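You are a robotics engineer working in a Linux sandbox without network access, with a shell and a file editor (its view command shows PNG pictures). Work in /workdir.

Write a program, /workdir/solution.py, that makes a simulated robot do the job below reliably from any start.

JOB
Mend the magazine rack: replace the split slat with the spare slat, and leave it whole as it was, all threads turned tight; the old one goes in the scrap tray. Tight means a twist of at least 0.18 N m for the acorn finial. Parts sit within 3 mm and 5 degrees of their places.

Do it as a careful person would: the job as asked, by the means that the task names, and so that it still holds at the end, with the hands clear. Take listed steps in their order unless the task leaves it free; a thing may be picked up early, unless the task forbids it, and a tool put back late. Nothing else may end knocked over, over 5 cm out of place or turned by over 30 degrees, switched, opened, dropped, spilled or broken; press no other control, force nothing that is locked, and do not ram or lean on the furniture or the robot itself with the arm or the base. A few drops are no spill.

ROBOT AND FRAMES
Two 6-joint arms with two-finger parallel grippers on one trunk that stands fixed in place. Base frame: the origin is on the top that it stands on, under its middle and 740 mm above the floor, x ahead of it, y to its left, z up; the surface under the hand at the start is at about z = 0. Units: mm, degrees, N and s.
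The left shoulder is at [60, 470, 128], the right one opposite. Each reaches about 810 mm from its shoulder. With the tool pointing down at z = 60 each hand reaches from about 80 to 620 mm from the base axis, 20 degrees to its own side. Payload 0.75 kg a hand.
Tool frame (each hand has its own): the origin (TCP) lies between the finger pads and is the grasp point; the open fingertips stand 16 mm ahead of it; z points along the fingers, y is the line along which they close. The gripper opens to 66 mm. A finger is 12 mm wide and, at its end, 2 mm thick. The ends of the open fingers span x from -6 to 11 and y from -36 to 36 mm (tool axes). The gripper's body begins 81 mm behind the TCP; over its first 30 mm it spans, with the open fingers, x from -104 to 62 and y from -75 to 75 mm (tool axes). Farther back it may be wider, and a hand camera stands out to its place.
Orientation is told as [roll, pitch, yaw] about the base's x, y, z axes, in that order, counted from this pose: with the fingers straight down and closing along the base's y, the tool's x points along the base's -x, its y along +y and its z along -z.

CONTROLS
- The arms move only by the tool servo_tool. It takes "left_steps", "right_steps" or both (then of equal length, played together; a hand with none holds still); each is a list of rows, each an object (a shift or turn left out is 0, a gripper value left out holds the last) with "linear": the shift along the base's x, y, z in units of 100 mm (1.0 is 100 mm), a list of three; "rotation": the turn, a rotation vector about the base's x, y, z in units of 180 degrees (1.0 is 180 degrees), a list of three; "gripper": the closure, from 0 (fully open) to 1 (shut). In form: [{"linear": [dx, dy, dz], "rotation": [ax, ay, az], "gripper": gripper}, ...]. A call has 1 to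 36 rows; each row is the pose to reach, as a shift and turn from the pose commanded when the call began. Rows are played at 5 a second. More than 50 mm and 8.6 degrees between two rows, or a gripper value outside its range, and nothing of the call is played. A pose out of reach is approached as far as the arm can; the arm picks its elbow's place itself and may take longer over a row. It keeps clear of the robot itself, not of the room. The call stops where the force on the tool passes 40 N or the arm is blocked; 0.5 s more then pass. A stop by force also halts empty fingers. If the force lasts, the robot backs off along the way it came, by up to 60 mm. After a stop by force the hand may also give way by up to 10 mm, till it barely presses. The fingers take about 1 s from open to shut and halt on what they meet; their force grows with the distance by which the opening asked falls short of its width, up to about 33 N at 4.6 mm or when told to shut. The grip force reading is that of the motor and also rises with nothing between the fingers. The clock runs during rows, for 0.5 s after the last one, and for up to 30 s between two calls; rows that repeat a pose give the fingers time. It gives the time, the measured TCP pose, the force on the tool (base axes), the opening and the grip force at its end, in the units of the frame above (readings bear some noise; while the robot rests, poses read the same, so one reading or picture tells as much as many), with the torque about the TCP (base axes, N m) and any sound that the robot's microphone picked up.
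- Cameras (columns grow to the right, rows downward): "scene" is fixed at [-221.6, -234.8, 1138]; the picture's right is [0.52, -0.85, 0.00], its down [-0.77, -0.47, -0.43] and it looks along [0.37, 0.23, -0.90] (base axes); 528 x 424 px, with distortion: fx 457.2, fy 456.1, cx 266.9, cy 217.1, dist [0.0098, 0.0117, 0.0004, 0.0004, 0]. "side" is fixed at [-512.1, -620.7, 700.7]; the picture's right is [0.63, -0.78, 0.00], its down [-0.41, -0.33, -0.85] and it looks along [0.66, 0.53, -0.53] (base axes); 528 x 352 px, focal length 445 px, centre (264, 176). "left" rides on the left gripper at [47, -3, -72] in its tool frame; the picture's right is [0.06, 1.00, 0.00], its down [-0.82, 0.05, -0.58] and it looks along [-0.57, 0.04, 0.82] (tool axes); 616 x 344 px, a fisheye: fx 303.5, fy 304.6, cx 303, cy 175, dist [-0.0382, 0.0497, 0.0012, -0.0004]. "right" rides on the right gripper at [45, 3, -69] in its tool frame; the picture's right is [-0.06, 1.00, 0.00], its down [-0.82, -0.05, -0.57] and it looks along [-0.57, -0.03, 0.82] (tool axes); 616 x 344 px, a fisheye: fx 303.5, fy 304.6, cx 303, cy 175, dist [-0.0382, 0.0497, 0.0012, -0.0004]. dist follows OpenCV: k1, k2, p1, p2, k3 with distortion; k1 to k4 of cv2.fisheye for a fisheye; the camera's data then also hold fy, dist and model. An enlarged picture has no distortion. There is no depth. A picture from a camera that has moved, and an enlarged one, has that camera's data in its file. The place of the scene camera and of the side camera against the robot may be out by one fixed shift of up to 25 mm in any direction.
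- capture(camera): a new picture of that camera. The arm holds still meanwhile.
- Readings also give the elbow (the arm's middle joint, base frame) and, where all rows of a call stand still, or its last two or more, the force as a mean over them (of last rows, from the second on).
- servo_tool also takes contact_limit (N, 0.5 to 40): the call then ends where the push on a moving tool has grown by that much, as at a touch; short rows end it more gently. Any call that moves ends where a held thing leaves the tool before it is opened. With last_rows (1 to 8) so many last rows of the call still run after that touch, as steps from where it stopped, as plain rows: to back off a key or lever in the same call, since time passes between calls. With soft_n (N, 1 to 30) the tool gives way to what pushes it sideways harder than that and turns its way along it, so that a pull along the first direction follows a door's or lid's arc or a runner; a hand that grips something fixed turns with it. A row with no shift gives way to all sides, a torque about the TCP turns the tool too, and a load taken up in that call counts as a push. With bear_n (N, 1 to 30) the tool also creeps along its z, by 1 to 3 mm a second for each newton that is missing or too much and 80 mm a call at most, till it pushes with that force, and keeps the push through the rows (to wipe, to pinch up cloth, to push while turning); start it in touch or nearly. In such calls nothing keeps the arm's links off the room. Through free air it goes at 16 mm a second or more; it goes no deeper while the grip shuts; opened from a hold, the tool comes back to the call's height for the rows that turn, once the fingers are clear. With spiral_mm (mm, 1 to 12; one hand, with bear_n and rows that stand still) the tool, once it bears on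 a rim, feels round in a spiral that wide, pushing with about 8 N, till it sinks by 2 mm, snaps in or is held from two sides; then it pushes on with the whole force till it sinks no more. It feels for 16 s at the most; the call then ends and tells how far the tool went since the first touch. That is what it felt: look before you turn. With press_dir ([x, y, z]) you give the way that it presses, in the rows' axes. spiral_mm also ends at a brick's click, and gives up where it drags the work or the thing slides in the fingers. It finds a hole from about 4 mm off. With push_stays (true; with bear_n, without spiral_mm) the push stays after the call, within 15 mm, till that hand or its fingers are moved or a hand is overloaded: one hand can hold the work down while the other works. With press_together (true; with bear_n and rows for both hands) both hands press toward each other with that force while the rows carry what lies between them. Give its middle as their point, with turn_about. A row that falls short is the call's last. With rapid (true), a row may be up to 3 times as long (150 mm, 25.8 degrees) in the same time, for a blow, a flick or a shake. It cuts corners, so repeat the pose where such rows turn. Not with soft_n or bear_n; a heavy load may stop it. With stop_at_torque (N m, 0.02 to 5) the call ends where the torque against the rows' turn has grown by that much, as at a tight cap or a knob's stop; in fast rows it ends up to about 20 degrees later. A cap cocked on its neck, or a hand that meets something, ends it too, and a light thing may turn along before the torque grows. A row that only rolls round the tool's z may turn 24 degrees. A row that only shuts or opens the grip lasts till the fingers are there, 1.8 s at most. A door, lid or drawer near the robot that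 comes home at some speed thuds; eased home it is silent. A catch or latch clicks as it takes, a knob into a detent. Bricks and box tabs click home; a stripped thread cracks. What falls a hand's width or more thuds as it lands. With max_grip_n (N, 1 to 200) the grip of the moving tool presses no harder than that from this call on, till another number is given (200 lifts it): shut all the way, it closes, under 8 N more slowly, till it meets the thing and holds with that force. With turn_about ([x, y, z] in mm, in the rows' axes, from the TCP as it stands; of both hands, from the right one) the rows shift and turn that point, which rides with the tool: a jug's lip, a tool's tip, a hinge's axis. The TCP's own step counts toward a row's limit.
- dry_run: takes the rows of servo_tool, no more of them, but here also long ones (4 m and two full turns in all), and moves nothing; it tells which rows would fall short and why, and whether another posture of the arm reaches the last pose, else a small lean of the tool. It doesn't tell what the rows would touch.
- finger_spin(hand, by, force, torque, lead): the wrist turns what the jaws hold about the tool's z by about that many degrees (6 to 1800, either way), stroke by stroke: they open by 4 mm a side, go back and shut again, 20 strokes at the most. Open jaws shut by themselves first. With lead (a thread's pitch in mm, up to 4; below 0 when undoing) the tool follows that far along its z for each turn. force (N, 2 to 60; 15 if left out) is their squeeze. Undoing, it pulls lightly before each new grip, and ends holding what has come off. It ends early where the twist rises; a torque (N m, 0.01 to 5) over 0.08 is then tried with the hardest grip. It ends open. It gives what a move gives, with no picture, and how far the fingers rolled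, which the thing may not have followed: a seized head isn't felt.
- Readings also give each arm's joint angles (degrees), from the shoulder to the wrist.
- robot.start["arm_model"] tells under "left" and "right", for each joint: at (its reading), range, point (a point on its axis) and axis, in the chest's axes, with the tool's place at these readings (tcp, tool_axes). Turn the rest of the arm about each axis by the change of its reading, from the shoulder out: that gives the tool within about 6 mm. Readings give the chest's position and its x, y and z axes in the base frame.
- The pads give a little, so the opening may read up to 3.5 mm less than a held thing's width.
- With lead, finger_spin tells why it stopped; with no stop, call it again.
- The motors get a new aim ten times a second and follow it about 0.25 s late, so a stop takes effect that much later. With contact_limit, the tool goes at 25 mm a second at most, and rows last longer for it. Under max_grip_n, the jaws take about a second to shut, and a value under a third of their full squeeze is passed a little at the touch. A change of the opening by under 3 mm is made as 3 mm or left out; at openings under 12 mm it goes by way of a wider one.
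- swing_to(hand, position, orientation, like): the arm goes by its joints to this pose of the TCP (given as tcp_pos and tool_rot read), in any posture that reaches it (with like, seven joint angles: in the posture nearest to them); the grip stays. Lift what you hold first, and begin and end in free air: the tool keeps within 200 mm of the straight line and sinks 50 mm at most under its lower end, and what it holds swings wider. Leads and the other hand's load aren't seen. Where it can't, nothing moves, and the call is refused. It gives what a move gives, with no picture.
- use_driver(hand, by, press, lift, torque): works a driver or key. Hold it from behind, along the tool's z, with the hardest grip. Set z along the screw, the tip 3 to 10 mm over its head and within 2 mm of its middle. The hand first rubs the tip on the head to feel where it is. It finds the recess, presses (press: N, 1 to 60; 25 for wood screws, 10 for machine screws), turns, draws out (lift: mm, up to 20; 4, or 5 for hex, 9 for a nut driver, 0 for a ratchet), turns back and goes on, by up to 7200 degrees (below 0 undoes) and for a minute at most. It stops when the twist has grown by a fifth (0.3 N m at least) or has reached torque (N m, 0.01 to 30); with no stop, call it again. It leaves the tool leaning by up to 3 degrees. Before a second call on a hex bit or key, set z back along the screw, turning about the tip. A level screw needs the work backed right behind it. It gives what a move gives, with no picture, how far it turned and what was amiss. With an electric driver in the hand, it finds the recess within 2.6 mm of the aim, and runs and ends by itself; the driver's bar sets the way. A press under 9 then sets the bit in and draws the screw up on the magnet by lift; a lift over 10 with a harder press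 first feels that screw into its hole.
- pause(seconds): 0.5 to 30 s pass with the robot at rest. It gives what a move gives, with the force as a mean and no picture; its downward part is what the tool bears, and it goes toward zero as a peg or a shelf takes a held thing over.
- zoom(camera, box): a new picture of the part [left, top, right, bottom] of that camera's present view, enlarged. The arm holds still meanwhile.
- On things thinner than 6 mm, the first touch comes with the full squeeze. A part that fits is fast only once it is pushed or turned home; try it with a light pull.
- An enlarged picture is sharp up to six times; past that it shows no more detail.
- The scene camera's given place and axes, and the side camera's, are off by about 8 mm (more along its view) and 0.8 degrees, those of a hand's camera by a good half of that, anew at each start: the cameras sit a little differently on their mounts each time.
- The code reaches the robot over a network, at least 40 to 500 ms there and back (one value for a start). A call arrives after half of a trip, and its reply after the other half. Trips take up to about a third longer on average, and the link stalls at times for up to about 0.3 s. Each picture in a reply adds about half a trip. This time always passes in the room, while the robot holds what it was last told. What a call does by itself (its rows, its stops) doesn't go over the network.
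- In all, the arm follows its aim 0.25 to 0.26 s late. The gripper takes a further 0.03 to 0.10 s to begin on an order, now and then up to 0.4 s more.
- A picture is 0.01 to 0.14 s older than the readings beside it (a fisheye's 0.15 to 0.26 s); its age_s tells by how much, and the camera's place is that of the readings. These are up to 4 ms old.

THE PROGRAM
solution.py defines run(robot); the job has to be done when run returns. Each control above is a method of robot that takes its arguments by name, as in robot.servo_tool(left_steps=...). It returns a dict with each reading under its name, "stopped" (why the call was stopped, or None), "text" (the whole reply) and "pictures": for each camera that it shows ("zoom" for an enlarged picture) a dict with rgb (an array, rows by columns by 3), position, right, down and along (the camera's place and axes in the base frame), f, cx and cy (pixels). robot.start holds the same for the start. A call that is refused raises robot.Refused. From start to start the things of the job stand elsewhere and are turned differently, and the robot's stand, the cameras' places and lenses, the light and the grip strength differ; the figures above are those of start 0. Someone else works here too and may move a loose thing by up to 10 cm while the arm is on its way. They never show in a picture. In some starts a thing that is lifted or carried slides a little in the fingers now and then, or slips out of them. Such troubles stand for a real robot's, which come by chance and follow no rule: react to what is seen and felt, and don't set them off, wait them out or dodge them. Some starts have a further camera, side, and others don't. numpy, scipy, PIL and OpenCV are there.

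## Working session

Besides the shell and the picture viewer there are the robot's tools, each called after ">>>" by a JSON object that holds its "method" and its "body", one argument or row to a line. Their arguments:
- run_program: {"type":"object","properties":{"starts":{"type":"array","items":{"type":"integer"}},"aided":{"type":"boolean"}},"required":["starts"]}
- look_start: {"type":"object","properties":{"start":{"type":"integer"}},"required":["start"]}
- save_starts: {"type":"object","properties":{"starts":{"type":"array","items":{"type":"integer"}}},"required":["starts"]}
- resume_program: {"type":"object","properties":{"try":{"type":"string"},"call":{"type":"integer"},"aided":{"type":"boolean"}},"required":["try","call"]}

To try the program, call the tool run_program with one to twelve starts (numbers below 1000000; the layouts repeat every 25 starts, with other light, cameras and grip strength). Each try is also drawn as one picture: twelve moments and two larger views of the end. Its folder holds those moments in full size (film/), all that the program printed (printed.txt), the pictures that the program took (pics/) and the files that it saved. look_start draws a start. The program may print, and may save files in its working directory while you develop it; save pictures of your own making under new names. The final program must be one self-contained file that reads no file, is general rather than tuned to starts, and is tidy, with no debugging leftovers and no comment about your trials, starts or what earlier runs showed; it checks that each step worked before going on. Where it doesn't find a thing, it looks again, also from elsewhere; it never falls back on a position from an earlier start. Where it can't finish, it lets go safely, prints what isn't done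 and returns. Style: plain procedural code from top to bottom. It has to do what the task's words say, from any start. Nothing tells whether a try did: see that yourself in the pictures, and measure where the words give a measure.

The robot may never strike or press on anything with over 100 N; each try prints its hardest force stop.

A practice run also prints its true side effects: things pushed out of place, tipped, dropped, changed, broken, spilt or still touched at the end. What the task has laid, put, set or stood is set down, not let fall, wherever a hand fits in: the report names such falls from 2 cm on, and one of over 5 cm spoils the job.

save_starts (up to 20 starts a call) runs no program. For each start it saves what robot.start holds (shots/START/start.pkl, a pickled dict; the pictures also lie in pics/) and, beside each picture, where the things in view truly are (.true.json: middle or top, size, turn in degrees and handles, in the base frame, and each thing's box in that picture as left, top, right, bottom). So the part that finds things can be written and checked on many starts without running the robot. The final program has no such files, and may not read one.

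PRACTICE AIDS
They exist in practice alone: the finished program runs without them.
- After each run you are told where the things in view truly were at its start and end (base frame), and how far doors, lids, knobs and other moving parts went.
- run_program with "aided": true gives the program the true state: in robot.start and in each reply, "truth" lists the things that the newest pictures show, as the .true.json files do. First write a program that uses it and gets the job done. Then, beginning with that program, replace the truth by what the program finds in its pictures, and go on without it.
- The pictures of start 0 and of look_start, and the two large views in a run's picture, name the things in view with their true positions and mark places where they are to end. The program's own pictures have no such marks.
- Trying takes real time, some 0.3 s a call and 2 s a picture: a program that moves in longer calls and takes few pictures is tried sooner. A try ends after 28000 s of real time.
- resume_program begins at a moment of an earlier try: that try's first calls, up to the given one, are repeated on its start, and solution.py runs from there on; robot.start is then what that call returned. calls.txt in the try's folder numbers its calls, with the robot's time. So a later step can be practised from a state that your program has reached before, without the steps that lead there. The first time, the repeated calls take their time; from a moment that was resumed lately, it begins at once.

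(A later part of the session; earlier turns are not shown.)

```bash
cd /workdir && cat src/h_skills.py | head -420
```

```text
# ---------------------------------------------------------------- looking with the hands

# Places (as for the left hand), yaws and leans from which a hand's camera overlooks the bench.
LOOKOUTS = [((330, 330, 320), -150, 0), ((360, 170, 330), -195, 0), ((190, 400, 320), -20, 15), ((230, 190, 330), 50, 10),
            ((330, 200, 330), -45, 10)]
JOSTLE = np.array([1.5, 1.5, 0, 0, 0, 0.5])


def other_hand(hand):
    return HANDS[hand == "left"]


def look(world, camera, *names, points=None):
    """Takes a picture and fits the named things to it. Tells for each of them whether it is there."""
    picture = snap(world, camera, points)
    return [sight(world, picture, name, least=LEAST_SHARE[kind(name)]) > 0 for name in names]


def rest(world, hand):
    """Draws the hand back to its own side. A part in it is kept level."""
    now, tool = located(world, hand), tool_pose((250, SIDE[hand] * 400, 340), -40 * SIDE[hand])
    if held_by(world, hand):
        tool[:3, :3] = turn(Z * (tool_yaw(tool) - tool_yaw(now))) @ now[:3, :3]
    if np.linalg.norm(now[:3, 3] - tool[:3, 3]) > 30:
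        travel(world, hand, within_reach(world, hand, tool), within=15)


def lookouts(world, name):
    """The cameras to search with, and the hands' poses for it; first those near the last place of name."""
    fixed = [(camera, None) for camera in world["lens"] if camera not in HANDS]
    views = [(hand, tool_pose((x, SIDE[hand] * y, z), SIDE[hand] * yaw, lean))
             for (x, y, z), yaw, lean in LOOKOUTS for hand in HANDS]
    if name in world["frames"]:
        last = at_height(located(world, name), 340)[:3, 3]
        near = [(hand, tool_pose(last - 70 * turn(Z * yaw) @ X, yaw)) for hand in HANDS for yaw in range(0, 360, 90)]
        near = sorted((view for view in near if leeway(world, *view) > 5), key=lambda view: -leeway(world, *view))
        views = near[:3] + sorted(views, key=lambda view: -SIDE[view[0]] * last[1])
    return fixed + views if name in ("rack", "leaflet") else views + fixed


def search(world, name):
    """Searches the bench for name, from one place after another. Tells whether it was found."""
    for camera, tool in lookouts(world, name):
        if tool is not None:
            rest(world, other_hand(camera))
            if not held_by(world, camera):
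                set_grip(world, camera, FULL_OPENING)
            travel(world, camera, within_reach(world, camera, tool), within=15)
        picture = snap(world, camera)
        for landmark in ("rack", "leaflet"):
            if landmark != name and landmark in world["shapes"]:
                sight(world, picture, landmark, least=0.45)
        if spot(world, picture, name):
            return True
    return False


def find(world, name):
    if not search(world, name):
        raise RuntimeError(f"the {name} was not found")


def see_loose(world, hand, name, slack=24):
    """Looks at a thing on the bench, which someone may have moved. Tells whether it is in the picture, in the same posture."""
    picture = snap(world, hand)
    return (still_there(world, picture, name, slack) or spot(world, picture, name)) and name in world["shapes"]


def in_tray(world, name):
    """Looks into the tray. Tells whether a good length of pale wood shows on its floor."""
    floor = bench_grid((-52, -147), (53, 148), 3.0) + Z * (TRAY_FLOOR + 10)
    rest(world, "right")
    set_grip(world, "left", FULL_OPENING)
    for back, yaw in (((190, 60, 320), -160), ((60, 190, 320), -100)):
        view = tool_pose(located(world, "tray")[:3, 3] + back, yaw)
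        travel(world, "left", within_reach(world, "left", view), within=15)
        picture = snap(world, "left")
        if not (still_there(world, picture, "tray") or spot(world, picture, "tray")):
            find(world, "tray")
            continue
        pale = look_up(world, picture, likeness(world, picture, name, "tray"), carry(located(world, "tray"), floor))
        log('TRAY', np.any(pale > 0.5, axis=0).mean(), np.mean(pale > 0.5))
        if np.any(pale > 0.5, axis=0).mean() > 0.5:
            return True
    return False


def jostled(world, amount=1.0):
    loosen(world, "rack", amount * JOSTLE)


def note_fitted(world, name, fitted):
    """A fitted part counts as a piece of the rack."""
    if fitted:
        lose_track(world, name)
    world["fitted"] = world["fitted"] | {name} if fitted else world["fitted"] - {name}
    world["shapes"]["rack"] = rack_solids(world["fitted"])


def rack_seen(world, hand):
    """Looks at the rack, which may have been nudged. Tells whether it is there."""
    return sight_anew(world, snap(world, hand), "rack", JOSTLE, 0.3)


def see_rack(world, hand):
    if not rack_seen(world, hand):
        raise RuntimeError("the rack is not where it was")


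def see_held(world, hand, name):
    """Looks how the part lies in the fingers now. Tells whether it is still deep in them, and not tipped."""
    bar = kind(name) in BARS
    doubts = (0, 1.5, 1.5, 2 * bar, 0, 0)
    loosen(world, name, doubts)
    seen = sight_anew(world, snap(world, hand), name, doubts, 0.25 if bar else 0.2)
    slip = offset(inverse(world["gripped"][hand]), inverse(world["frames"][name]))
    log('HELD', seen, slip)
    return slip[2] > -9 and (not bar or seen and abs(slip[4]) < 8)


def calibrate(world, hand):
    """Learns the errors of an arm and its camera from views of its own fingers, against the pale bench, and of the rack."""
    side, seen = SIDE[hand], 0
    regain_command(world, hand)
    for x, y, yaw in ((300, 340, -10), (300, 340, -35), (340, 230, 0), (280, 400, -20)):
        travel(world, hand, tool_pose((x, side * y, 330), side * yaw), within=15)
        seen += sight_fingers(world, snap(world, hand), hand) > 0
        if seen == 2:
            break
    if not seen:
        raise RuntimeError(f"the {hand} camera does not make out the fingers")
    seen = 0
    for (x, y, z), yaw, lean in (((170, 300, 340), 110, 15), ((210, 200, 330), 130, 5), ((110, 170, 320), 90, 15),
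                                 ((130, 260, 330), 80, 0)):
        view = located(world, "rack") @ tool_pose((x, side * y, z), -side * yaw, lean)
        travel(world, hand, within_reach(world, hand, view), within=10)
        picture = snap(world, hand)
        afresh = copied(world)
        if sight(world, picture, "rack"):
            seen += 1
        elif not seen and spot(afresh, picture, "rack"):
            world.update(afresh)
    if seen < 2:
        raise RuntimeError(f"the {hand} camera does not make out the rack")


def blemishes(world, picture):
    """For each slat, how red the reddest spot on its inner face is and how dark its darkest streak."""
    ys, zs = np.arange(-100, 101, 1.5), np.arange(-6, 6.1, 1.0)
    rack = relation(world, "picture", "rack")[0]
    smooth = cv2.GaussianBlur(shades(picture), (0, 0), 1.5)
    covers = placed(world["shapes"]["rack"], rack) + [
        part for hand in HANDS for part in placed(shape_of(world, hand)[:6], relation(world, "picture", hand)[0])]
    result = np.zeros((6, 2))
    for level in range(6):
        points = carry(rack @ slat_seat(level), [(6, y, z) for y in ys for z in zs])
        pixels = project(picture, points)
        shown = inside(picture, pixels) & (cast(covers, unit(points))[0] > np.linalg.norm(points, axis=1) - 1)
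        if shown.sum() > 200:
            values = sample(smooth, pixels[shown])
            values -= np.median(values, 0)
            result[level] = np.sort(values[:, 1])[-12], -np.sort(values[:, 0])[40]
    return result


def split_level(world):
    """Which slat is the split one, counted from the lowest."""
    face = [(6, y, z) for y in (-110, 110) for z in (SLAT_FLOOR, POST_TOP)]
    for hand, y, yaw in (("right", -80, 160), ("left", 80, -160), ("right", -20, 175)):
        rest(world, other_hand(hand))
        travel(world, hand, within_reach(world, hand, located(world, "rack") @ tool_pose((140, y, 300), yaw)), within=8)
        see_rack(world, hand)
        marks = blemishes(world, snap(world, hand, carry(located(world, "rack"), face)))
        log('MARKS', marks.T)
        scores = marks @ (1, 0.2)
        if np.diff(np.sort(scores))[-1] > 0.15:
            return int(scores.argmax())
    raise RuntimeError("no slat looks split")


# ---------------------------------------------------------------- taking and letting go

def close_on(world, hand, name):
    """Shuts the fingers. If they hold the part, it lies squarely between them and moves with them."""
    set_grip(world, hand, 0)
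    if not holds(world, hand, name):
        return False
    if form(name) == "finial":
        yaw = heading(inverse(located(world, name)) @ located(world, hand) @ inverse(grip_on(name, hand)))
        world["frames"][name] = world["frames"][name] @ spin(Z * yaw)
    hang(world, name, hand)
    frame = world["frames"][name]
    frame = spin(np.degrees(np.cross(frame[:3, 0], Y * np.sign(frame[1, 0])))) @ frame
    frame[1, 3] = 0
    force_onto(world, name, frame, np.array([0, 1, 1, 1, 0, 0]), (0.2, 0.5, 0.5, 0.3, 0.4, 0.2))
    world["gripped"][hand] = frame
    return True


def open_for(world, hand, name):
    set_grip(world, hand, WIDTH[form(name)] + GRIP_SPARE)


def relax(world, hand):
    """Takes the strain out of the arm, so that it does not spring when the fingers open."""
    move(world, hand, located(world, hand), free=False)


def let_go(world, hand, name):
    """Opens the fingers and draws them up, clear of the part."""
    open_for(world, hand, name)
    tool = located(world, hand)
    reach(world, hand, raised(tool, 25), within_reach(world, hand, raised(tool, 55)), step=15, within=6)


def tool_for(world, name, frame):
    """The pose of the holding hand that brings its part to frame."""
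    return frame @ inverse(world["frames"][name])


def lower(world, hand, name, frame):
    """Lowers the part until it rests at frame, and lets go."""
    reach(world, hand, tool_for(world, name, raised(frame, 14)), step=12, within=3)
    tool = tool_for(world, name, raised(frame, -3.5))
    if move(world, hand, tool, step=3, free=False) == OUT_OF_REACH and located(world, name)[2, 3] > frame[2, 3] + 3:
        give_up(world, hand, tool, OUT_OF_REACH)
    relax(world, hand)
    place = located(world, name)
    define(world, name, upright(*place[:2, 3], frame[2, 3], heading(place)), (2, 3, 0.3, 0.1, 0.1, form(name) != "finial"))
    let_go(world, hand, name)


def come_down_on(world, hand, name, grip):
    """Lowers the open fingers around a part on the bench, as long as it stays where it was."""
    planned = located(world, name)
    travel(world, hand, raised(planned @ grip, 90), within=5)
    for height, slack in ((35, 11), (0, 60), (None, 60)):  # From close by, the end of a bar shows poorly.
        if not see_loose(world, hand, name, slack):
            return False
        if form(name) == "finial":
            world["frames"][name][:3, :3] = planned[:3, :3]
        found = upright(*located(world, name)[:3, 3], heading(located(world, name)))
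        moved, planned = offset(planned, found), found
        if np.linalg.norm(moved[:3]) > (4 if height is None else 15) or abs(moved[5]) > (8 if kind(name) in BARS else 20):
            return False
        if height is not None:
            reach(world, hand, raised(planned @ grip, height), step=12, within=2)
        loosen(world, name, ON_BENCH * (1, 2, 0, 0, 0, 0.5 * (kind(name) in BARS)))
    world["frames"][name] = planned
    return True


def make_room(world, name, hands, room_left):
    """Slides the rack away from a part if it is the rack that keeps the hands off it. Tells whether it did."""
    wider, hand, frame, grip = choose_grip(world, name, hands, obstacles(world, name, "rack"))
    if wider > room_left + 3:
        slide_rack(world, *plan_slide(world, places_clear_of(world, hand, name, frame @ grip))[1:], 4)
    elif room_left < -8:
        lose_track(world, name)
        raise RuntimeError(f"there is no room to take the {name}")
    return wider > room_left + 3


def take_from_bench(world, name, hands):
    """Grips a part that stands or lies on the bench and lifts it. Gives the one of the hands that holds it."""
    for _ in range(5):
        if not known_posture(world, name):
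            find(world, name)
        name = known_posture(world, name)
        room_left, hand, frame, grip = choose_grip(world, name, hands, obstacles(world, name))
        log('GRIP', name, room_left, hand, frame[:3, 3], heading(frame), grip[:3, 3], turn_of(grip @ inverse(grip_on(name, hand))))
        if room_left < 0 and make_room(world, name, hands, room_left):
            continue
        if np.linalg.norm((located(world, other_hand(hand)) - located(world, name))[:2, 3]) < 330:
            rest(world, other_hand(hand))
        stand(world, name, frame, 6, 3)
        open_for(world, hand, name)
        if come_down_on(world, hand, name, grip) and close_on(world, hand, name):
            place = located(world, name)
            reach(world, hand, raised(located(world, hand), 40), step=8, within=6)
            if see_held(world, hand, name):
                if form(name) == kind(name) and not fit_for_work(hand, name, grip):
                    world["makeshift grips"].append((name, grip))
                return hand
            lower(world, hand, name, upright(*place[:2, 3], STANDS_AT[form(name)], heading(place)))
        else:
            let_go(world, hand, name)
    raise RuntimeError(f"the {name} could not be picked up")


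def hand_over(world, giver, name):
    """Passes a slat that is held by its edges to the other hand, which takes it by its faces."""
    taker, fallen, side = other_hand(giver), held_by(world, giver), SIDE[giver]
    along = 107 - side * inverse(world["frames"][fallen])[1, 3]
    rest(world, taker)
    open_for(world, taker, name)
    offered = upright(260, 0, 320, -30 * side) @ spin(-X * 45 * side) @ spin(Z * 90 * side)
    travel(world, giver, tool_for(world, fallen, offered), within=5)
    for back, approach in ((80, travel), (35, reach), (0, reach)):
        grip = spin(-Y * 90) @ raised(grip_on(name, taker, along), back)
        approach(world, taker, located(world, fallen) @ grip, within=2.5)
        sight_anew(world, snap(world, taker), fallen, (0.3, 2, 1, 1.5, 1, 0.5), 0.25)
    define(world, name, spin(-Y * 90), np.ones(6), fallen)
    if not close_on(world, taker, name):
        lose_track(world, name)
        raise RuntimeError(f"the {taker} hand did not get hold of the {name}")
    world["shapes"][name] = SLAT
    lose_track(world, fallen)
    open_for(world, giver, fallen)
    reach(world, giver, located(world, giver) @ shift(z=-70), step=15, within=8)
    rest(world, giver)
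    see_held(world, taker, name)
    return taker


def set_down(world, hand, name, frame):
    travel(world, hand, tool_for(world, name, raised(frame, 70)), within=5)
    see_held(world, hand, name)
    lower(world, hand, name, frame)


def park(world, hand):
    name = held_by(world, hand)
    set_down(world, hand, name, parking_place(world, hand, name))
    if not see_loose(world, hand, name):
        find(world, name)


def stand_up(world, hand, name):
    """Swings a finial that was picked up from its side onto its foot. How it then stands has to be seen afresh."""
    lose_track(world, held_by(world, hand))
    world["gripped"][hand] = world["gripped"][hand] @ TOPPLED["finial"]
    define(world, name, world["gripped"][hand], (0.2, 1, 1, 0.3, 0.3, 0.3), hand)
    world["shapes"][name] = FINIAL
    set_down(world, hand, name, parking_place(world, hand, name))
    find(world, name)


# ---------------------------------------------------------------- sliding the rack

MOST_LEAD = np.array([26, 26, 0, 0, 0, 6])


def drag(world, hand, goal, within):
    """Draws the held rack to the goal in short steps. The arm gives, so its aim is led by what it trails."""
    first, grip = located(world, "rack"), relation(world, "rack", hand)[0]
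    count, lead, held = strides(first, goal, 20, 3), np.zeros(6), grip
    for k in range(1, count + 12):
        aim = between(first, goal, min(k / count, 1)) @ shift(DEPTH)
        if move(world, hand, nudged(aim, lead) @ shift(-DEPTH) @ grip, step=8, swing=2, free=False):
            raise RuntimeError("the rack does not slide")
        rail = located(world, hand) @ inverse(held) @ shift(DEPTH, 0, RAIL_TOP)
        stand(world, "rack", upright(*rail[:3, 3], heading(rail)) @ shift(-DEPTH), 3, 1.5)
        if k >= count:
            see_rack(world, hand)
            held = relation(world, "rack", hand)[0]
        miss = offset(located(world, "rack") @ shift(DEPTH), aim) * ON_BENCH
        log('drag', k, count, 'miss', miss[[0, 1, 5]], 'lead', lead[[0, 1, 5]])
        size = np.linalg.norm(miss * (1, 1, 0, 0, 0, 3))
        if k >= count and size < within:
            return
        lead = np.clip(lead + miss * (0.6 + 1.5 / max(size, 1.5)), -MOST_LEAD, MOST_LEAD)


def slide_rack(world, hand, stops, within):
    """Holds the rack by its fixed rail and slides it over the bench through the stops."""
    grip = rack_grip(hand)
    rest(world, other_hand(hand))
    set_grip(world, hand, FULL_OPENING)
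    travel(world, hand, raised(located(world, "rack") @ grip, 45), within=3)
    see_rack(world, hand)
    reach(world, hand, located(world, "rack") @ grip, step=12, within=2)
    see_rack(world, hand)
    set_grip(world, hand, 0)
    if not holds(world, hand, "rail"):
        raise RuntimeError("the rack could not be gripped")
    jostled(world)
    see_rack(world, hand)
    drag(world, hand, stops[0], 12)
    drag(world, hand, stops[1], within)
    relax(world, hand)
    let_go(world, hand, "rail")
    jostled(world)
    see_rack(world, hand)
    log('SLID', offset(stops[1], located(world, "rack")))


# ---------------------------------------------------------------- the rail and the slats

# By how much a seated part seems to lie off its seat, in the rack's axes (as when the left hand holds it).
SEEN_OFF = {"slat": (-0.6, 0.5), "rail": (-0.8, 1.0), "finial": (-0.4, 0.0)}


def mounted(world, name, seat, doubts):
    define(world, name, seat, doubts, "rack")
    world["shapes"][name] = SHAPES[form(name)]
    note_fitted(world, name, False)


def grip_in_rack(world, hand, name):
    """The grip on a rail that has fallen into the rack at which the fingers keep clearest of the rack."""
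    frame = world["frames"][name]
    slope = np.degrees(np.arcsin(frame[2, 1]))
    frame = upright(*frame[:3, 3], heading(frame)) @ spin(X * slope)
    ways = [(90, lean) for lean in (20, 5, 35, -10)] if abs(slope) > 20 else [(12, 0)]
    grips = np.array([frame @ spin(Y * cant) @ grip_on(name, hand, *way) for cant in (0, 8, -8, 15, -15) for way in ways])
    fingers = edge_points(finger_solids(WIDTH["rail"] + GRIP_SPARE), 5)
    gaps = np.min([room(world["shapes"]["rack"], grips @ shift(z=-back), fingers) for back in (0, 20)], 0)
    gaps = np.minimum(gaps, leeway(world, hand, raised(located(world, "rack") @ grips, 85)) - 8)
    log('GAPS', gaps.max(), gaps.argmax())
    if gaps.max() < -3.5:
        raise RuntimeError(f"the fingers do not fit between the {name} and the rack")
    return grips[np.argmax(np.minimum(gaps, 0.5))]


def take_bar(world, hand, name):
    """Draws the rail or the uppermost slat straight up and off the rack. Tells whether it was there."""
    if form(name) == "slat":  # One that leans in the mouth of its grooves is pushed upright by the fingers.
```

```bash
cd /workdir && cat src/h_skills.py | tail -n +421
```

```text
        world["frames"][name] = shift(0, *world["frames"][name][1:3, 3])
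    frame = world["frames"][name]
    fell_in = frame[0, 3] > 20
    grip = grip_in_rack(world, hand, name) if fell_in else raised(upright(*frame[:3, 3], heading(frame)), 2.5) @ grip_on(name, hand)
    rest(world, other_hand(hand))
    open_for(world, hand, name)
    travel(world, hand, located(world, "rack") @ grip @ shift(z=-42), within=3)
    see_rack(world, hand)
    reach(world, hand, located(world, "rack") @ grip, step=12, within=1.5)
    see_rack(world, hand)
    if not close_on(world, hand, name):
        return False
    stopped = move(world, hand, raised(located(world, hand), max(STUD_TOP - grip[2, 3], 0) + 35), step=6, free=False)
    if stopped:
        raise RuntimeError(f"the {name} does not come out: {stopped}")
    jostled(world)
    see_rack(world, hand)
    if fell_in:  # It may sag in the fingers, so it is levelled and taken out over the rack's low end.
        ways = [located(world, "rack") @ shift(DEPTH / 2, SIDE[hand] * y, z) for y, z in ((50, 265), (100, 285), (330, 285))]
        reach(world, hand, *[within_reach(world, hand, tool_for(world, name, way)) for way in ways], step=10, swing=3, within=8)
        see_held(world, hand, name)
    return True


def stand_by(world, hand, rise=0.0):
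    """Brings this hand to where it watches the other one's work on the rack."""
    view = raised(located(world, "rack") @ viewpoint(hand), rise)
    miss = offset(view, located(world, hand))
    if np.abs(miss).max() > 70 or np.abs(miss[3:]).max() > 10:
        set_grip(world, hand, FULL_OPENING)
        travel(world, hand, view, within=8)
    elif np.linalg.norm(miss[:3]) > 15:
        reach(world, hand, view, within=8)
    see_rack(world, hand)


def perches(world, name):
    """How and where, in the rack's frame, a part that fell over the rack may have come to rest on it."""
    seat = world["seats"][name]
    if kind(name) == "finial":
        return [(name, raised(seat, 3), (2, 2, 6, 2, 2, 1))]
    if kind(name) == "rail":
        places = [(0, 206, 0), (0, 218, -5), (0, 218, 5), (-6, 229, 0), (6, 229, 0)]
        return [(name, shift(x, 0, z) @ spin(X * slope), (5, 5, 4, 2, 12, 1.5)) for x, z, slope in places]
    return [*[(name, shift(z=z), (1, 2, 6, 3, 1, 0.5)) for z in np.arange(seat[2, 3] + 3, POST_TOP + 20, 15)],
            *[(name, shift(x, 0, POST_TOP + 5) @ spin(Y * 10 * x), (2, 2, 2, 1, 8, 0.5)) for x in (-5, 5)],
            *[("fallen " + name, shift(x, 0, POST_TOP + 6), (5, 3, 1, 0.5, 2, 1.5)) for x in (-6, 6)]]


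def look_on_rack(world, name):
    """Sees, with both hands, whether a part that was lost over the rack has come to rest on it."""
    if room(rack_at(located(world, "rack")), at_height(located(world, name), 100), np.zeros((1, 3))) > 100:
        return
    for hand in HANDS:
        set_grip(world, hand, FULL_OPENING)
        stand_by(world, hand, 30)
    seat = world["seats"][name]
    points = carry(located(world, "rack") @ raised(seat, 3), edge_points([BULK[form(name)]])) if kind(name) == "finial" else None
    pictures = {hand: snap(world, hand, points) for hand in HANDS}
    best, known = 0, world
    for posture, place, doubts in perches(world, name):
        trial = copied(world)
        mounted(trial, posture, place, doubts)
        shares = [sight(trial, viewed(trial, hand, pictures[hand]), posture, least=LEAST_SHARE[kind(name)]) for hand in HANDS * 2]
        share = max(shares[2:]) if kind(name) == "finial" else min(shares[2:])
        log('PERCH', posture, place[:3, 3], np.array(shares), offset(np.eye(4), trial["frames"][posture]))
        if share > best and trial["frames"][posture][2, 3] > seat[2, 3] - 4:
            best, known = share, trial
    world.update(known)


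def nearer_end(world, name):
    """The end of a bar that is nearer to the newest picture's camera, and the other pieces of the bar."""
    frame, (middle, *ends) = relation(world, "picture", name)[0], PIECES[kind(name)]
    near, far = sorted(ends, key=lambda piece: np.linalg.norm(carry(frame, piece["ends"].mean((0, 1)))))
    return [near], [middle, far]


def look_in_rack(world, name):
    """Sees how the rail lies on the rack's crossbars, or has tipped into the rack over one of them."""
    places = [upright(x, y, z, yaw) @ spin(X * slope) for x in range(35, 90, 18) for yaw in (-9, 0, 9)
              for y, z, slope in ((10, 190, 0), (35, 125, 35), (-35, 125, -35))]
    shares, has_end = np.zeros(len(places)), np.zeros(len(places), bool)
    views = [(hand, tool_pose((75, SIDE[hand] * 80, 300), -170 * SIDE[hand])) for hand in HANDS]
    for count, (hand, view) in enumerate(views + [(hand, raised(viewpoint(hand), 30)) for hand in HANDS]):
        rest(world, other_hand(hand))
        travel(world, hand, within_reach(world, hand, located(world, "rack") @ view), within=8)
        see_rack(world, hand)
        picture = snap(world, hand)
        for k, place in enumerate(places):
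            trial = copied(world)
            mounted(trial, name, place, np.array([6, 12, 4, 2, 8, 3]) / (1 + count))
            shares[k] += sight(trial, picture, name, least=0.25) / 4
            if count >= len(views) and shares[k] > 0.15:  # The rack's own long edges look like the rail's, but have no such end.
                has_end[k] |= sight(trial, picture, name, *nearer_end(trial, name), least=0.3, spacing=3.0) > 0
            places[k] = trial["frames"][name]
    scores = shares * has_end * [place[0, 3] < DEPTH - 32 for place in places]
    log('INRACK', [('%.2f' % scores[k], offset(np.eye(4), places[k])) for k in np.argsort(-scores)[:3]])
    if scores.max() < 0.24:
        raise RuntimeError(f"the {name} was not found")
    mounted(world, name, places[scores.argmax()], (1, 4, 1, 1, 3, 0.5))


def sight_end(world, picture, name):
    """The sides of a bar look alike all along it, so its nearer end is checked by itself and, if need be, sought."""
    pieces = nearer_end(world, name)
    best, known = max(sight(copied(world), picture, name, *pieces, least=0.1) + 0.1, 0.35), world
    for slide in range(-48, 49, 8) if best < 0.5 else []:
        trial = copied(world)
        trial["frames"][name] = world["frames"][name] @ shift(y=slide)
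        loosen(trial, name, (0, 4, 0, 0, 0, 0))
        share = sight(trial, picture, name, *pieces)
        if share > best:
            best, known = share, trial
    log('END', name, '%.2f' % best, '%.1f' % offset(located(world, name), located(known, name))[1])
    world.update(known)


def watch(world, hand, name, rim, doubts, rise=0.0):
    """Sees, from the other hand and then from the holding one, how the part stands to the rack."""
    viewer, bar = other_hand(hand), kind(name) in BARS
    y = SIDE[viewer] * 120 if bar else world["seats"][name][1, 3]
    heights = (rim - 20, relation(world, "rack", name)[0][2, 3] + (25 if bar else 45))
    near = carry(located(world, "rack"), [(x, y + dy, z) for x in (-20, 20) for dy in (-30, 30) for z in heights])
    jostled(world, 0.7)
    loosen(world, name, doubts)
    for more in (0, 25, 50):
        stand_by(world, viewer, rise + more)
        picture = snap(world, viewer, near)
        if sight(world, picture, "rack", least=0.25) and sight_anew(world, picture, name, doubts, 0.23 if bar else 0.15):
            break
    else:
        raise RuntimeError(f"the {name} cannot be made out over the rack")
    if bar:
        sight_end(world, picture, name)
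    look(world, hand, "rack", name)
    if bar:
        look(world, hand, "rack", name, points=near)


def misfit(world, name, seat):
    """How far the ends of the held part lie from where they are in its seat, in the rack's axes."""
    ends = np.array([-Y, Y]) * SLAT_END * (kind(name) in BARS)
    return carry(relation(world, "rack", name)[0], ends) - carry(seat, ends)


def rock_down(world, hand, name, drop):
    """Lowers the part while the wrist sways a little, so that it slips in wherever it meets a rim."""
    tool, rack = located(world, hand), located(world, "rack")
    wrist = carry(tool, -Z * HAND_LENGTH)
    count = 6 * int(np.ceil(drop / 4.2))
    stops = []
    for k in range(1, count + 1):
        sway = 0.6 * np.sin(k * np.pi / 3) * rack[:3, 0]
        if kind(name) == "finial":
            sway = 0.6 * sway + 0.35 * np.sin(k * np.pi / 6) * rack[:3, 1]
        stops.append(raised(spin(sway, wrist) @ tool, -drop * k / count))
    move(world, hand, *stops, free=False)


def enter(world, hand, name, seat, rim, depth):
    """Brings the part over its seat and feeds it in, past the height rim where it would catch."""
    rise = rim + STANDS_AT[form(name)] - seat[2, 3]
    seat = shift(*np.multiply(SEEN_OFF[kind(name)], (1, SIDE[hand]))) @ seat

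    def aim(height):
        return tool_for(world, name, located(world, "rack") @ raised(seat, rise + height))

    stand_by(world, other_hand(hand), STUD_TOP + 12 - rim)
    travel(world, hand, overhead(world, hand, aim(0)), within=8)
    if not see_held(world, hand, name):
        raise RuntimeError(f"the {name} has slid in the fingers")
    reach(world, hand, aim(STUD_TOP + 18 - rim), step=15, within=3)
    watch(world, hand, name, rim, (0.1, 5, 2.5, 3, 0.5, 0.2), STUD_TOP + 12 - rim)
    if not well_held(world, hand, name):
        raise RuntimeError(f"the {name} lies askew in the fingers")
    for _ in range(6):
        for _ in range(4):
            height = relation(world, "rack", name)[0][2, 3] - seat[2, 3] - rise
            reach(world, hand, aim(max(height, 6)), aim(6), step=8, within=0.7, tries=4)
            watch(world, hand, name, rim, (0.05, 0.7, 0.7, 0.7, 0.2, 0.1))
            miss = misfit(world, name, seat)
            log('HOVER', miss.ravel() - [0, 0, rise] * 2)
            if np.abs(miss[:, :2]).max() < 1.1 and np.ptp(miss[:, 2]) < 3:
                break
        rock_down(world, hand, name, miss[:, 2].mean() - rise + depth)
        watch(world, hand, name, rim, (0.2, 1, 3, 2.5, 0.5, 0.3))
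        miss = misfit(world, name, seat)
        log('DOWN', miss.ravel() - [0, 0, rise] * 2)
        if miss[:, 2].max() < rise - 2.8:
            return
        reach(world, hand, raised(located(world, hand), 20), step=5, within=4)
        watch(world, hand, name, rim, (0.2, 1.5, 2.5, 2.5, 0.5, 0.3))
    raise RuntimeError(f"the {name} does not go into its place")


def fit_bar(world, hand, name):
    """Feeds a slat into its grooves, or the rail onto its studs, and lowers it home."""
    seat = world["seats"][name]
    enter(world, hand, name, seat, POST_TOP if kind(name) == "slat" else STUD_TOP, 12)
    for _ in range(3):
        move(world, hand, tool_for(world, name, located(world, "rack") @ raised(seat, -2.5)), step=4, free=False)
        loosen(world, name, (0.2, 1, 2, 1.5, 0.5, 0.3))
        jostled(world)
        for camera in (other_hand(hand), hand):
            look(world, camera, "rack", name)
        miss = misfit(world, name, seat)
        log('HOME', miss.ravel())
        if miss[:, 2].mean() < 2 and np.abs(miss).max() < 5:
            break
    else:
        raise RuntimeError(f"the {name} does not go home")
    relax(world, hand)
    note_fitted(world, name, True)
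    let_go(world, hand, name)
    jostled(world)
    see_rack(world, hand)


# ---------------------------------------------------------------- the finials

STROKE, TIGHT_TWIST = 150.0, 0.35
STROKE_RISE = PITCH * STROKE / 180


def finial_gap(world, hand, name, expected):
    """Centres the open fingers on the finial that stands on its stud. Gives how high it stands over the rail."""
    roll(world, hand, -wrist_angle(world, hand))
    mounted(world, name, raised(world["seats"][name], np.clip(expected, 0, LOOSE_GAP)), (0.3, 0.3, 1.6, 1, 1, 0))
    jostled(world)
    see_rack(world, hand)
    for points in (None, carry(located(world, name), [(-35, 0, -25), (35, 0, 55)])):
        look(world, other_hand(hand), "rack", name, points=points)
    gap = world["frames"][name][2, 3] - RAIL_TOP
    place = carry(located(world, "rack") @ world["seats"][name], Z * (gap + GRIP_HEIGHT["finial"]))
    reach(world, hand, tool_pose(place, tool_yaw(located(world, hand))), step=10, within=1.5)
    log('GAP', expected, gap)
    return gap


def regrip(world, hand, name, angle):
    roll(world, hand, angle - wrist_angle(world, hand))
    set_grip(world, hand, 0)
    return holds(world, hand, name)


def unscrew(world, hand, name):
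    """Turns the finial off its stud, stroke by stroke, and lifts it. Tells whether it was there."""
    stand_by(world, other_hand(hand))
    open_for(world, hand, name)
    travel(world, hand, located(world, name) @ tool_pose(Z * 70, -90 * SIDE[hand]), within=3)
    see_rack(world, hand)
    reach(world, hand, located(world, name) @ tool_pose(Z * GRIP_HEIGHT["finial"], -90 * SIDE[hand]), step=10, within=1.5)
    gap = world["frames"][name][2, 3] - RAIL_TOP
    for _ in range(7):
        for _ in range(3):
            if not regrip(world, hand, name, -STROKE):
                return False
            roll(world, hand, 2 * STROKE)
            open_for(world, hand, name)
        before, gap = gap, finial_gap(world, hand, name, gap + 3 * STROKE_RISE)
        if before > LOOSE_GAP - 2 and gap < before + 2 * STROKE_RISE and close_on(world, hand, name):
            reach(world, hand, raised(located(world, hand), 30), step=4, within=5)
            jostled(world)
            see_rack(world, hand)
            see_held(world, hand, name)
            return True
    raise RuntimeError(f"the {name} does not come undone")


def tighten(world, hand):
    """Turns on in small steps while the twist grows. Tells whether the finial has come tight."""
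    twists = []
    while len(twists) < 14 and max(twists, default=0) < TIGHT_TWIST:
        roll(world, hand, -3, step=1)
        twists.append(-np.dot(world["reading"][hand + "_wrist_torque"], located(world, hand)[:3, 2]))
    log('TWISTS', np.array(twists))
    return twists[-1] >= TIGHT_TWIST or np.median(twists[-7:]) > 0.25


def screw_on(world, hand, name):
    """Sets the finial on its stud and turns it down, stroke by stroke, until it is tight."""
    enter(world, hand, name, world["seats"][name] @ spin(-Z * 90), STUD_TOP, 7)
    relax(world, hand)
    gap = LOOSE_GAP
    mounted(world, name, raised(world["seats"][name], gap), np.ones(6))
    for stroke in range(16):
        begun = wrist_angle(world, hand)
        stopped = roll(world, hand, -STROKE - begun, step=12, stop_at_torque=0.12)
        gap -= PITCH * (begun - wrist_angle(world, hand)) / 360
        log('STROKE', stroke, wrist_angle(world, hand), world["reading"][hand + "_wrist_torque"], stopped)
        open_for(world, hand, name)
        if stopped or stroke % 3 == 0:
            gap = finial_gap(world, hand, name, gap)
        if stopped and gap < 1.5:
            tight = regrip(world, hand, name, 30) and tighten(world, hand)
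            open_for(world, hand, name)
            if tight:
                note_fitted(world, name, True)
                let_go(world, hand, name)
                return
        if not regrip(world, hand, name, STROKE):
            lose_track(world, name)
            raise RuntimeError(f"the {name} is not on its stud")
    raise RuntimeError(f"the {name} does not come tight")
```

```bash
cd /workdir && cat t39.py t34.py; cat src/c_things.py; ls runs | tail -20
```

```text
# offline: lay the spare ready first (state after slide), then park the rest, then retake
from t34 import *
def ready(w):
    out=[]
    for k in range(3):
        room_left,hand,frame,grip=choose_grip(w,'spare slat',HANDS,obstacles(w,'spare slat'))
        old=located(w,'spare slat')
        a=angles_at(w,hand,frame@raised(grip,40))
        if a is not None: w['angles'][hand]=a
        define(w,'spare slat',inverse(grip),np.ones(6),hand)
        out.append('%s %.0f a%.0f l%.0f'%(hand[0],room_left,grip[1,3],np.linalg.norm(turn_of(grip@inverse(grip_on('spare slat',hand))))))
        if well_held(w,hand,'spare slat'): stand(w,'spare slat',old,1,1); break
        w['makeshift grips'].append(('spare slat',grip)); p=parking_place(w,hand,'spare slat'); stand(w,'spare slat',p,1,1); out.append('-> (%d,%d,%d)'%(*p[:2,3],heading(p)))
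    return ' '.join(out)
if __name__=='__main__':
    seen=set(); ims=[]
    for f in sorted(glob.glob('/workdir/runs/044_*/step02.pkl')+glob.glob('/workdir/runs/03[57]_*/step02.pkl')+glob.glob('/workdir/runs/029_*/step02.pkl'),reverse=True):
        s=int(f.split('start')[1].split('/')[0])
        if s%25 in seen: continue
        seen.add(s%25)
        w=load(f); r=ready(w)
        if '->' not in r: continue
        print(s,s%25,r,end=' | '); parked(w,False); ims.append(top(w))
        print('finial',located(w,'right finial')[:2,3].round(),round(choose_grip(w,'right finial',['right'],obstacles(w,'right finial'))[0]),chain(w,'spare slat'))
    ims+= [ims[0]*0]*(-len(ims)%4)
    cv2.imwrite('/workdir/v/m.png',cv2.resize(np.vstack([np.hstack(ims[i:i+4]) for i in range(0,len(ims),4)]),None,fx=.6,fy=.6,interpolation=cv2.INTER_AREA))
# offline: take -> park -> retake chain of the spare slat
import sys; sys.argv=sys.argv
from t29 import *
def chain(w,name,verbose=True):
    out=[];t=time.time()
    hands=HANDS if kind(name) in BARS else [name.split()[0]]
    for k in range(5):
        room_left,hand,frame,grip=choose_grip(w,name,hands,obstacles(w,name))
        a=angles_at(w,hand,frame@raised(grip,40))
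        if a is not None: w['angles'][hand]=a
        define(w,name,inverse(grip),np.ones(6),hand)
        out.append('%s %.0f a%.0f l%.0f'%(hand[0],room_left,grip[1,3],np.linalg.norm(turn_of(grip@inverse(grip_on(name,hand))))))
        if room_left<0: out.append('TIGHT')
        if well_held(w,hand,name): out.append('OK'); break
        w['makeshift grips'].append((name,grip))
        try: p=parking_place(w,hand,name)
        except RuntimeError: out.append('NOPARK'); break
        stand(w,name,p,1,1); out.append('-> (%d,%d,%d)'%(*p[:2,3],heading(p)))
    else: out.append('LOOP')
    return ' '.join(out)+' %.1fs'%(time.time()-t)
if __name__=='__main__':
    seen=set()
    for f in sorted(glob.glob('/workdir/runs/03[57]_*/step09.pkl')+glob.glob('/workdir/runs/029_*/step09.pkl'),reverse=True):
        s=int(f.split('start')[1].split('/')[0])
        if s%25 in seen: continue
        seen.add(s%25)
        w=load(f); print(s,s%25,located(w,'spare slat')[:2,3].round(),chain(w,'spare slat'))

# ---------------------------------------------------------------- the shapes of the things

HAND_BODY = [block(*spans, ROBOT) for spans in (
    ((-32, 32), (-76, 76), (-112, -78)), ((-106, -25), (-26, 26), (-145, -80)),
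    ((30, 64), (-18, 18), (-100, -58)), ((-40, 40), (-40, 40), (-235, -110)))]


def finger_solids(opening):
    """The two blades of a gripper in its tool frame, then all that lies behind them."""
    blade = [(7.7, 0, 16), (7.7, 2, 16), (-2, 0, 16), (-2, 2, 16), (15, 3.6, -20), (15, 17.5, -20),
             (-29.5, 7.7, -60), (-29.5, 25, -60), (15, 7.7, -60)]
    bulge = [(18 + 11 * np.cos(a), y, -30 + 11 * np.sin(a)) for a in np.arange(8) * np.pi / 4 for y in (5, 33)]
    root = [(x, y, z) for x in (-20, 20) for y, z in ((12, -25), (20, -25), (12, -60), (40, -60))]
    return [solid((np.array(shape) + Y * opening / 2) * [1, side, 1], ROBOT)
            for shape in (blade, bulge, root) for side in (-1, 1)] + HAND_BODY


# A slat's frame has its origin in the middle, y along it and z up; so has the rail's.
SLAT_END, SLAT_HEIGHT = 130.0, 24.85
SLAT = [block((-6, 6), (-108, 108), (-9.4, 9.4), ASH, 0.6)] + [
    solid([(x, side * y, up * z) for x in (-6, 6) for up in (-1, 1)
           for y, z in ((108, 10.4), (110, 12.4), (128, 12.4), (130, 10.4))], ASH, 0.4) for side in (-1, 1)]
RAIL = [block((-16, 16), (-156, 156), (-8, 8), WALNUT, 1.0)]
# Each kind of bar as its middle and its two ends.
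PIECES = {"slat": SLAT, "rail": [block((-16, 16), ys, (-8, 8), WALNUT, 1.0) for ys in ((-130, 130), (-156, -130), (130, 156))]}
# A finial's frame has its origin in the middle of its foot.
FINIAL = [lathed(profile, WALNUT) for profile in (
    [(11, 0), (11, 3.8), (9.2, 7.6)], [(9.2, 7.6), (11.2, 12.5)],
    [(11.2, 12.5), (14.1, 15.2), (14.1, 26.2), (10.7, 33.1), (3.6, 38)])]
TRAY_FLOOR = 4.0
TRAY = [block((-60, 60), (-155, 155), (0, TRAY_FLOOR), RED)] + [
    block(xs, ys, (TRAY_FLOOR, 35), RED) for side in (-1, 1)
    for xs, ys in (((side * 57, side * 60), (-155, 155)), ((-57, 57), (side * 152, side * 155)))]
# The leaflet leans back on a stand; its frame has its origin under the middle of its lower edge.
LEAFLET = placed([block((0, 1.5), (-210, 210), (0, 303), PAPER)], shift(2, 0, 3) @ spin(Y * 30))

# The rack's frame has its origin on the bench, under the middle of the side that comes apart; x points
# to the other side.
DEPTH, POST_Y, POST_TOP, RAIL_TOP, STUD_TOP, SLAT_FLOOR = 124.0, 136.0, 196.0, 212.0, 222.7, 44.0
LOOSE_GAP, PITCH = 6.0, 1.0
STUD = [lathed([(2.9, POST_TOP), (2.9, STUD_TOP - 1.2), (1.9, STUD_TOP)], STEEL, 12)]


def kind(name):
    return name.split()[-1]


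def form(name):
    """A part that has fallen over goes by a name of its own, with a frame of its own that is level."""
    return "fallen " * name.startswith("fallen ") + kind(name)


def postures(name):
    name = name.removeprefix("fallen ")
    return [name, "fallen " + name] if kind(name) in TOPPLED else [name]


def slat_seat(level):
    return shift(z=SLAT_FLOOR + (level + 0.5) * SLAT_HEIGHT)


# Where each part that comes off belongs, from the first to come off to the last.
SEATS = {"right finial": shift(0, -POST_Y, RAIL_TOP), "left finial": shift(0, POST_Y, RAIL_TOP),
         "top rail": shift(z=POST_TOP + 8), **{f"number {level + 1} slat": slat_seat(level) for level in range(5, -1, -1)}}


def rack_solids(fitted):
    """The frame of the rack with those of its parts that are fitted."""
    slats = sum(kind(name) == "slat" for name in fitted)
    parts = [block((7, DEPTH - 7), (-126, 126), (18, 24), ASH)]
    for x in (0, DEPTH):
        parts.append(block((x - 7, x + 7), (-122, 122), (18, 44), WALNUT, 1.0))
    for side, finial in ((-1, "right finial"), (1, "left finial")):
        y = side * POST_Y
        parts.append(block((DEPTH - 14, DEPTH + 14), (y - 14, y + 14), (0, POST_TOP), WALNUT, 1.0))
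        parts.append(block((-14, 14), (side * 130.8, side * 150), (0, POST_TOP), WALNUT, 1.0))
        parts += [block(xs, (side * 122, side * 130.8), (0, POST_TOP), WALNUT, 1.0) for xs in ((-14, -6.3), (6.3, 14))]
        parts += [block((14, DEPTH - 14), (y - 7, y + 7), zs, WALNUT, 1.0) for zs in ((18, 44), (156, 182))]
        parts.append(block((DEPTH / 2 - 20, DEPTH / 2 + 20), (y - 4, y + 4), (44, 156), ASH, 0.5))
        parts += placed(FINIAL, shift(DEPTH, y, RAIL_TOP))
        parts += placed(FINIAL, SEATS[finial]) if finial in fitted else placed(STUD, shift(y=y))
    parts += placed(RAIL, shift(DEPTH, 0, POST_TOP + 8))
    parts += [block((x - 6, x + 6), (-130, 130), (47, SLAT_FLOOR + count * SLAT_HEIGHT - 3), ASH, 0.6)
              for x, count in ((0, slats), (DEPTH, 6)) if count]
    if "top rail" in fitted:
        parts += placed(RAIL, SEATS["top rail"])
    elif slats:
        parts += placed(SLAT[1:], slat_seat(slats - 1))
    return parts


# How a part that has fallen over lies in its level frame; a finial rocks either way from this on its round head.
TOPPLED = {"slat": spin(Y * 90), "finial": spin(X * 104) @ shift(z=-22)}
SHAPES = {"slat": SLAT, "rail": RAIL, "finial": FINIAL, "tray": TRAY, "leaflet": LEAFLET,
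          "fallen slat": placed(SLAT, TOPPLED["slat"]), "fallen finial": placed(FINIAL, TOPPLED["finial"])}
# For each form of thing: one convex solid that holds it, the height of its origin when it is on the
# bench, and the flat patches (frame, half width, half length) by whose colour it is spotted.
BULK = {"slat": block((-6, 6), (-130, 130), (-12.4, 12.4), ASH), "rail": RAIL[0],
        "finial": block((-14, 14), (-14, 14), (0, 38), WALNUT), "tray": block((-60, 60), (-155, 155), (0, 35), RED),
        "rack": block((-16, DEPTH + 16), (-156, 156), (0, 250), WALNUT),
        "leaflet": solid([(x, y, z) for y in (-210, 210) for x, z in ((0, 0), (193, 0), (150, 266), (160, 266))], PAPER),
        "fallen slat": block((-12.4, 12.4), (-130, 130), (-6, 6), ASH),
        "fallen finial": block((-14, 14), (-16, 22), (-14, 14), WALNUT)}
STANDS_AT = {"slat": 12.4, "rail": 8.0, "finial": 0.0, "tray": 0.0, "rack": 0.0, "leaflet": 0.0,
             "fallen slat": 6.0, "fallen finial": 14.3}
PATCHES = {"slat": [(shift(z=3), 2, 124)], "rail": [(shift(z=4), 11, 150)], "finial": [(shift(z=20), 7, 7)],
           "tray": [(shift(z=20), 52, 147)], "rack": [(shift(x, 0, 206), 11, 150) for x in (0, DEPTH)],
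           "leaflet": [(shift(78, 0, 134) @ spin(-Y * 60), 144, 203)],
           "fallen slat": [(shift(z=4), 4, 124)], "fallen finial": [(shift(y=2), 7, 7)]}
BARS = ("slat", "rail")
# The opening that the fingers read on each form of part, and the height of the grip over its origin.
WIDTH = {"slat": 10.8, "rail": 31.1, "finial": 26.2, "fallen slat": 17.6, "fallen finial": 26.2}
GRIP_HEIGHT = {"slat": 8.0, "rail": 10.5, "finial": 25.0, "fallen slat": 14.0, "fallen finial": 5.0}


def edge_points(solids, spacing=20.0):
    return np.vstack([np.linspace(first, last, int(np.linalg.norm(last - first) / spacing) + 2)
                      for part in solids for first, last in part["ends"]])
050_start202
050_start203
050_start208
050_start219
051_start202
051_start203
051_start208
051_start219
052_start1012
052_start1013
052_start1014
052_start1015
052_start1016
052_start1017
052_start1018
052_start1019
052_start1020
052_start1021
052_start1022
052_start1023
```

```bash
cd /workdir && cat t29.py && time python3 t49.py "{}" a
```

```text
# offline: parking sequence for saved worlds (state after slide)
import pickle,numpy as np,sys,os,glob,cv2,time
sys.path.insert(0,'/workdir'); os.chdir('/tmp')
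import devrun; G=devrun.G; globals().update(G)
def top(w,extra=()):
    im=np.full((360,620,3),235,np.uint8)
    P=lambda p: np.stack([(600-p[...,1])/2,(620-p[...,0])/2],-1).astype(np.int32)
    for part in FIXTURES: cv2.fillConvexPoly(im,cv2.convexHull(P(part['ends'].reshape(-1,3))),(120,120,120))
    for n in w['shapes']:
        c={'slat':(60,170,220),'rail':(30,60,120),'finial':(30,60,120),'tray':(60,60,220),'rack':(90,120,150),'leaflet':(255,255,255)}[kind(n).split()[-1]]
        cv2.fillConvexPoly(im,cv2.convexHull(P(carry(located(w,n),BULK[kind(n)]['ends'].reshape(-1,3)))),c)
    for T in extra:
        for part in HAND_BODY: cv2.polylines(im,[cv2.convexHull(P(carry(T,part['ends'].reshape(-1,3))))],True,(0,160,0))
    return im
def load(f):
    w=pickle.load(open(f,'rb')); w.setdefault("rack's way",[]); w.setdefault('gripped',{}); w.setdefault('barred',[]); w.setdefault('makeshift grips',[]); return w
def parked(w,verbose=True):
    out=[]
    for name in w['above']:
        hand='right' if name=='right finial' else 'left'
        a=angles_at(w,hand,located(w,'rack')@raised(w['seats'][name],60)@(tool_pose(Z*25,0) if kind(name)=='finial' else grip_on(name,hand)))
        w['angles'][hand]=a
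        define(w,name,inverse(grip_on(name,hand)),np.ones(6),hand); w['shapes'][name]=SHAPES[kind(name)]
        t=time.time(); p=parking_place(w,hand,name)
        stand(w,name,p,1,1); out.append('%s(%d,%d,%d)'%(name[-4:],*p[:2,3],heading(p)))
    es=[choose_grip(w,n,HANDS if kind(n) in BARS else [n.split()[0]],obstacles(w,n))[0] for n in w['above']]
    if verbose: print(' '.join(out),np.round(es),'%.1fs'%(time.time()-t))
if __name__=='__main__':
    ims=[]
    for f in sorted(glob.glob('/workdir/runs/029_*/step02.pkl')):
        w=load(f); parked(w); ims.append(top(w))
    cv2.imwrite('/workdir/v/m.png',np.vstack([np.hstack(ims[i:i+3]) for i in range(0,12,3)]))
nial(210,-270,-90) nial(400,260,-90) rail(490,270,0) slat(360,490,90) slat(320,430,90) slat(320,390,90) [20. 34. 19.  9.  7.  7.] 3.2s
nial(310,-330,180) nial(400,260,-90) rail(490,270,0) slat(360,490,90) slat(320,430,90) slat(320,380,90) [19. 34. 19.  9.  9.  9.] 3.1s
nial(280,-280,-90) nial(400,260,-90) rail(490,270,0) slat(360,490,90) slat(320,420,90) slat(320,370,90) [22. 34. 19. 14.  9.  9.] 3.4s
nial(250,-280,-90) nial(400,260,-90) rail(490,270,0) slat(360,490,90) slat(320,430,90) slat(320,380,90) [22. 34. 19.  9.  9.  9.] 3.5s
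nial(370,-350,180) nial(400,260,-90) rail(490,270,0) slat(360,490,90) slat(320,430,90) slat(320,390,90) [20. 20. 19.  9.  7.  7.] 3.1s
nial(210,-280,-90) nial(400,260,-90) rail(490,270,0) slat(360,490,90) slat(320,430,90) slat(320,380,90) [19. 18. 19.  9.  9.  9.] 3.1s
nial(250,-280,-90) nial(400,260,-90) rail(490,270,0) slat(360,490,90) slat(320,430,90) slat(320,380,90) [19. 34. 19.  9.  9.  9.] 3.6s
nial(300,-270,180) nial(400,260,-90) rail(490,270,0) slat(360,490,90) slat(320,430,90) slat(320,380,90) [20. 34. 19.  9.  9.  9.] 3.2s
nial(220,-270,90) nial(400,260,-90) rail(490,270,0) slat(360,490,90) slat(320,430,90) slat(320,380,90) [14. 34. 19.  9.  9.  9.] 3.0s
nial(270,-270,-90) nial(400,260,-90) rail(490,270,0) slat(360,490,90) slat(320,430,90) slat(320,380,90) [21. 34. 19.  9.  9.  9.] 3.1s
nial(290,-280,-90) nial(400,260,-90) rail(490,270,0) slat(360,490,90) slat(320,430,90) slat(320,380,90) [21. 21. 19.  9.  9.  9.] 3.5s
nial(400,-240,180) nial(400,260,-90) rail(490,270,0) slat(360,490,90) slat(320,430,90) slat(320,380,90) [18. 23. 19.  9.  9.  9.] 3.4s
nial(340,-260,180) nial(400,260,-90) rail(490,270,0) slat(360,490,90) slat(320,430,90) slat(320,380,90) [19. 22. 19.  9.  9.  9.] 3.0s
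number 4 slat 104 26 ['379,466:-2/-2', '373,462:-2/-2', '337,468:-3/-3', '372,461:-2/-2', '307,454:-2/-2', '309,455:-2/-2', '354,451:-3/-3', '359,450:-2/-2', '308,460:-2/-2', '379,458:-1/-1']
number 5 slat 104 22 ['315,516:-2/-2', '340,515:-2/-2', '367,460:-2/-2', '323,466:-2/-2', '379,464:-2/-2', '354,462:-2/-2', '362,463:-2/-2', '397,465:-2/-2', '366,466:-2/-2', '351,462:-2/-2']
number 6 slat 104 0 []
top rail 104 50 ['555,255:-7/-7', '550,330:-5/-5', '515,331:-6/-6', '519,364:-4/-4', '543,270:-6/-6', '510,213:-1/-1', '531,241:-7/-7', '539,247:-7/-7', '528,191:-4/-4', '552,252:-7/-7']
left finial 104 0 []
right finial 104 1 ['256,-201:-14/18']
real	5m48.867s
user	5m21.595s
sys	0m34.329s
```

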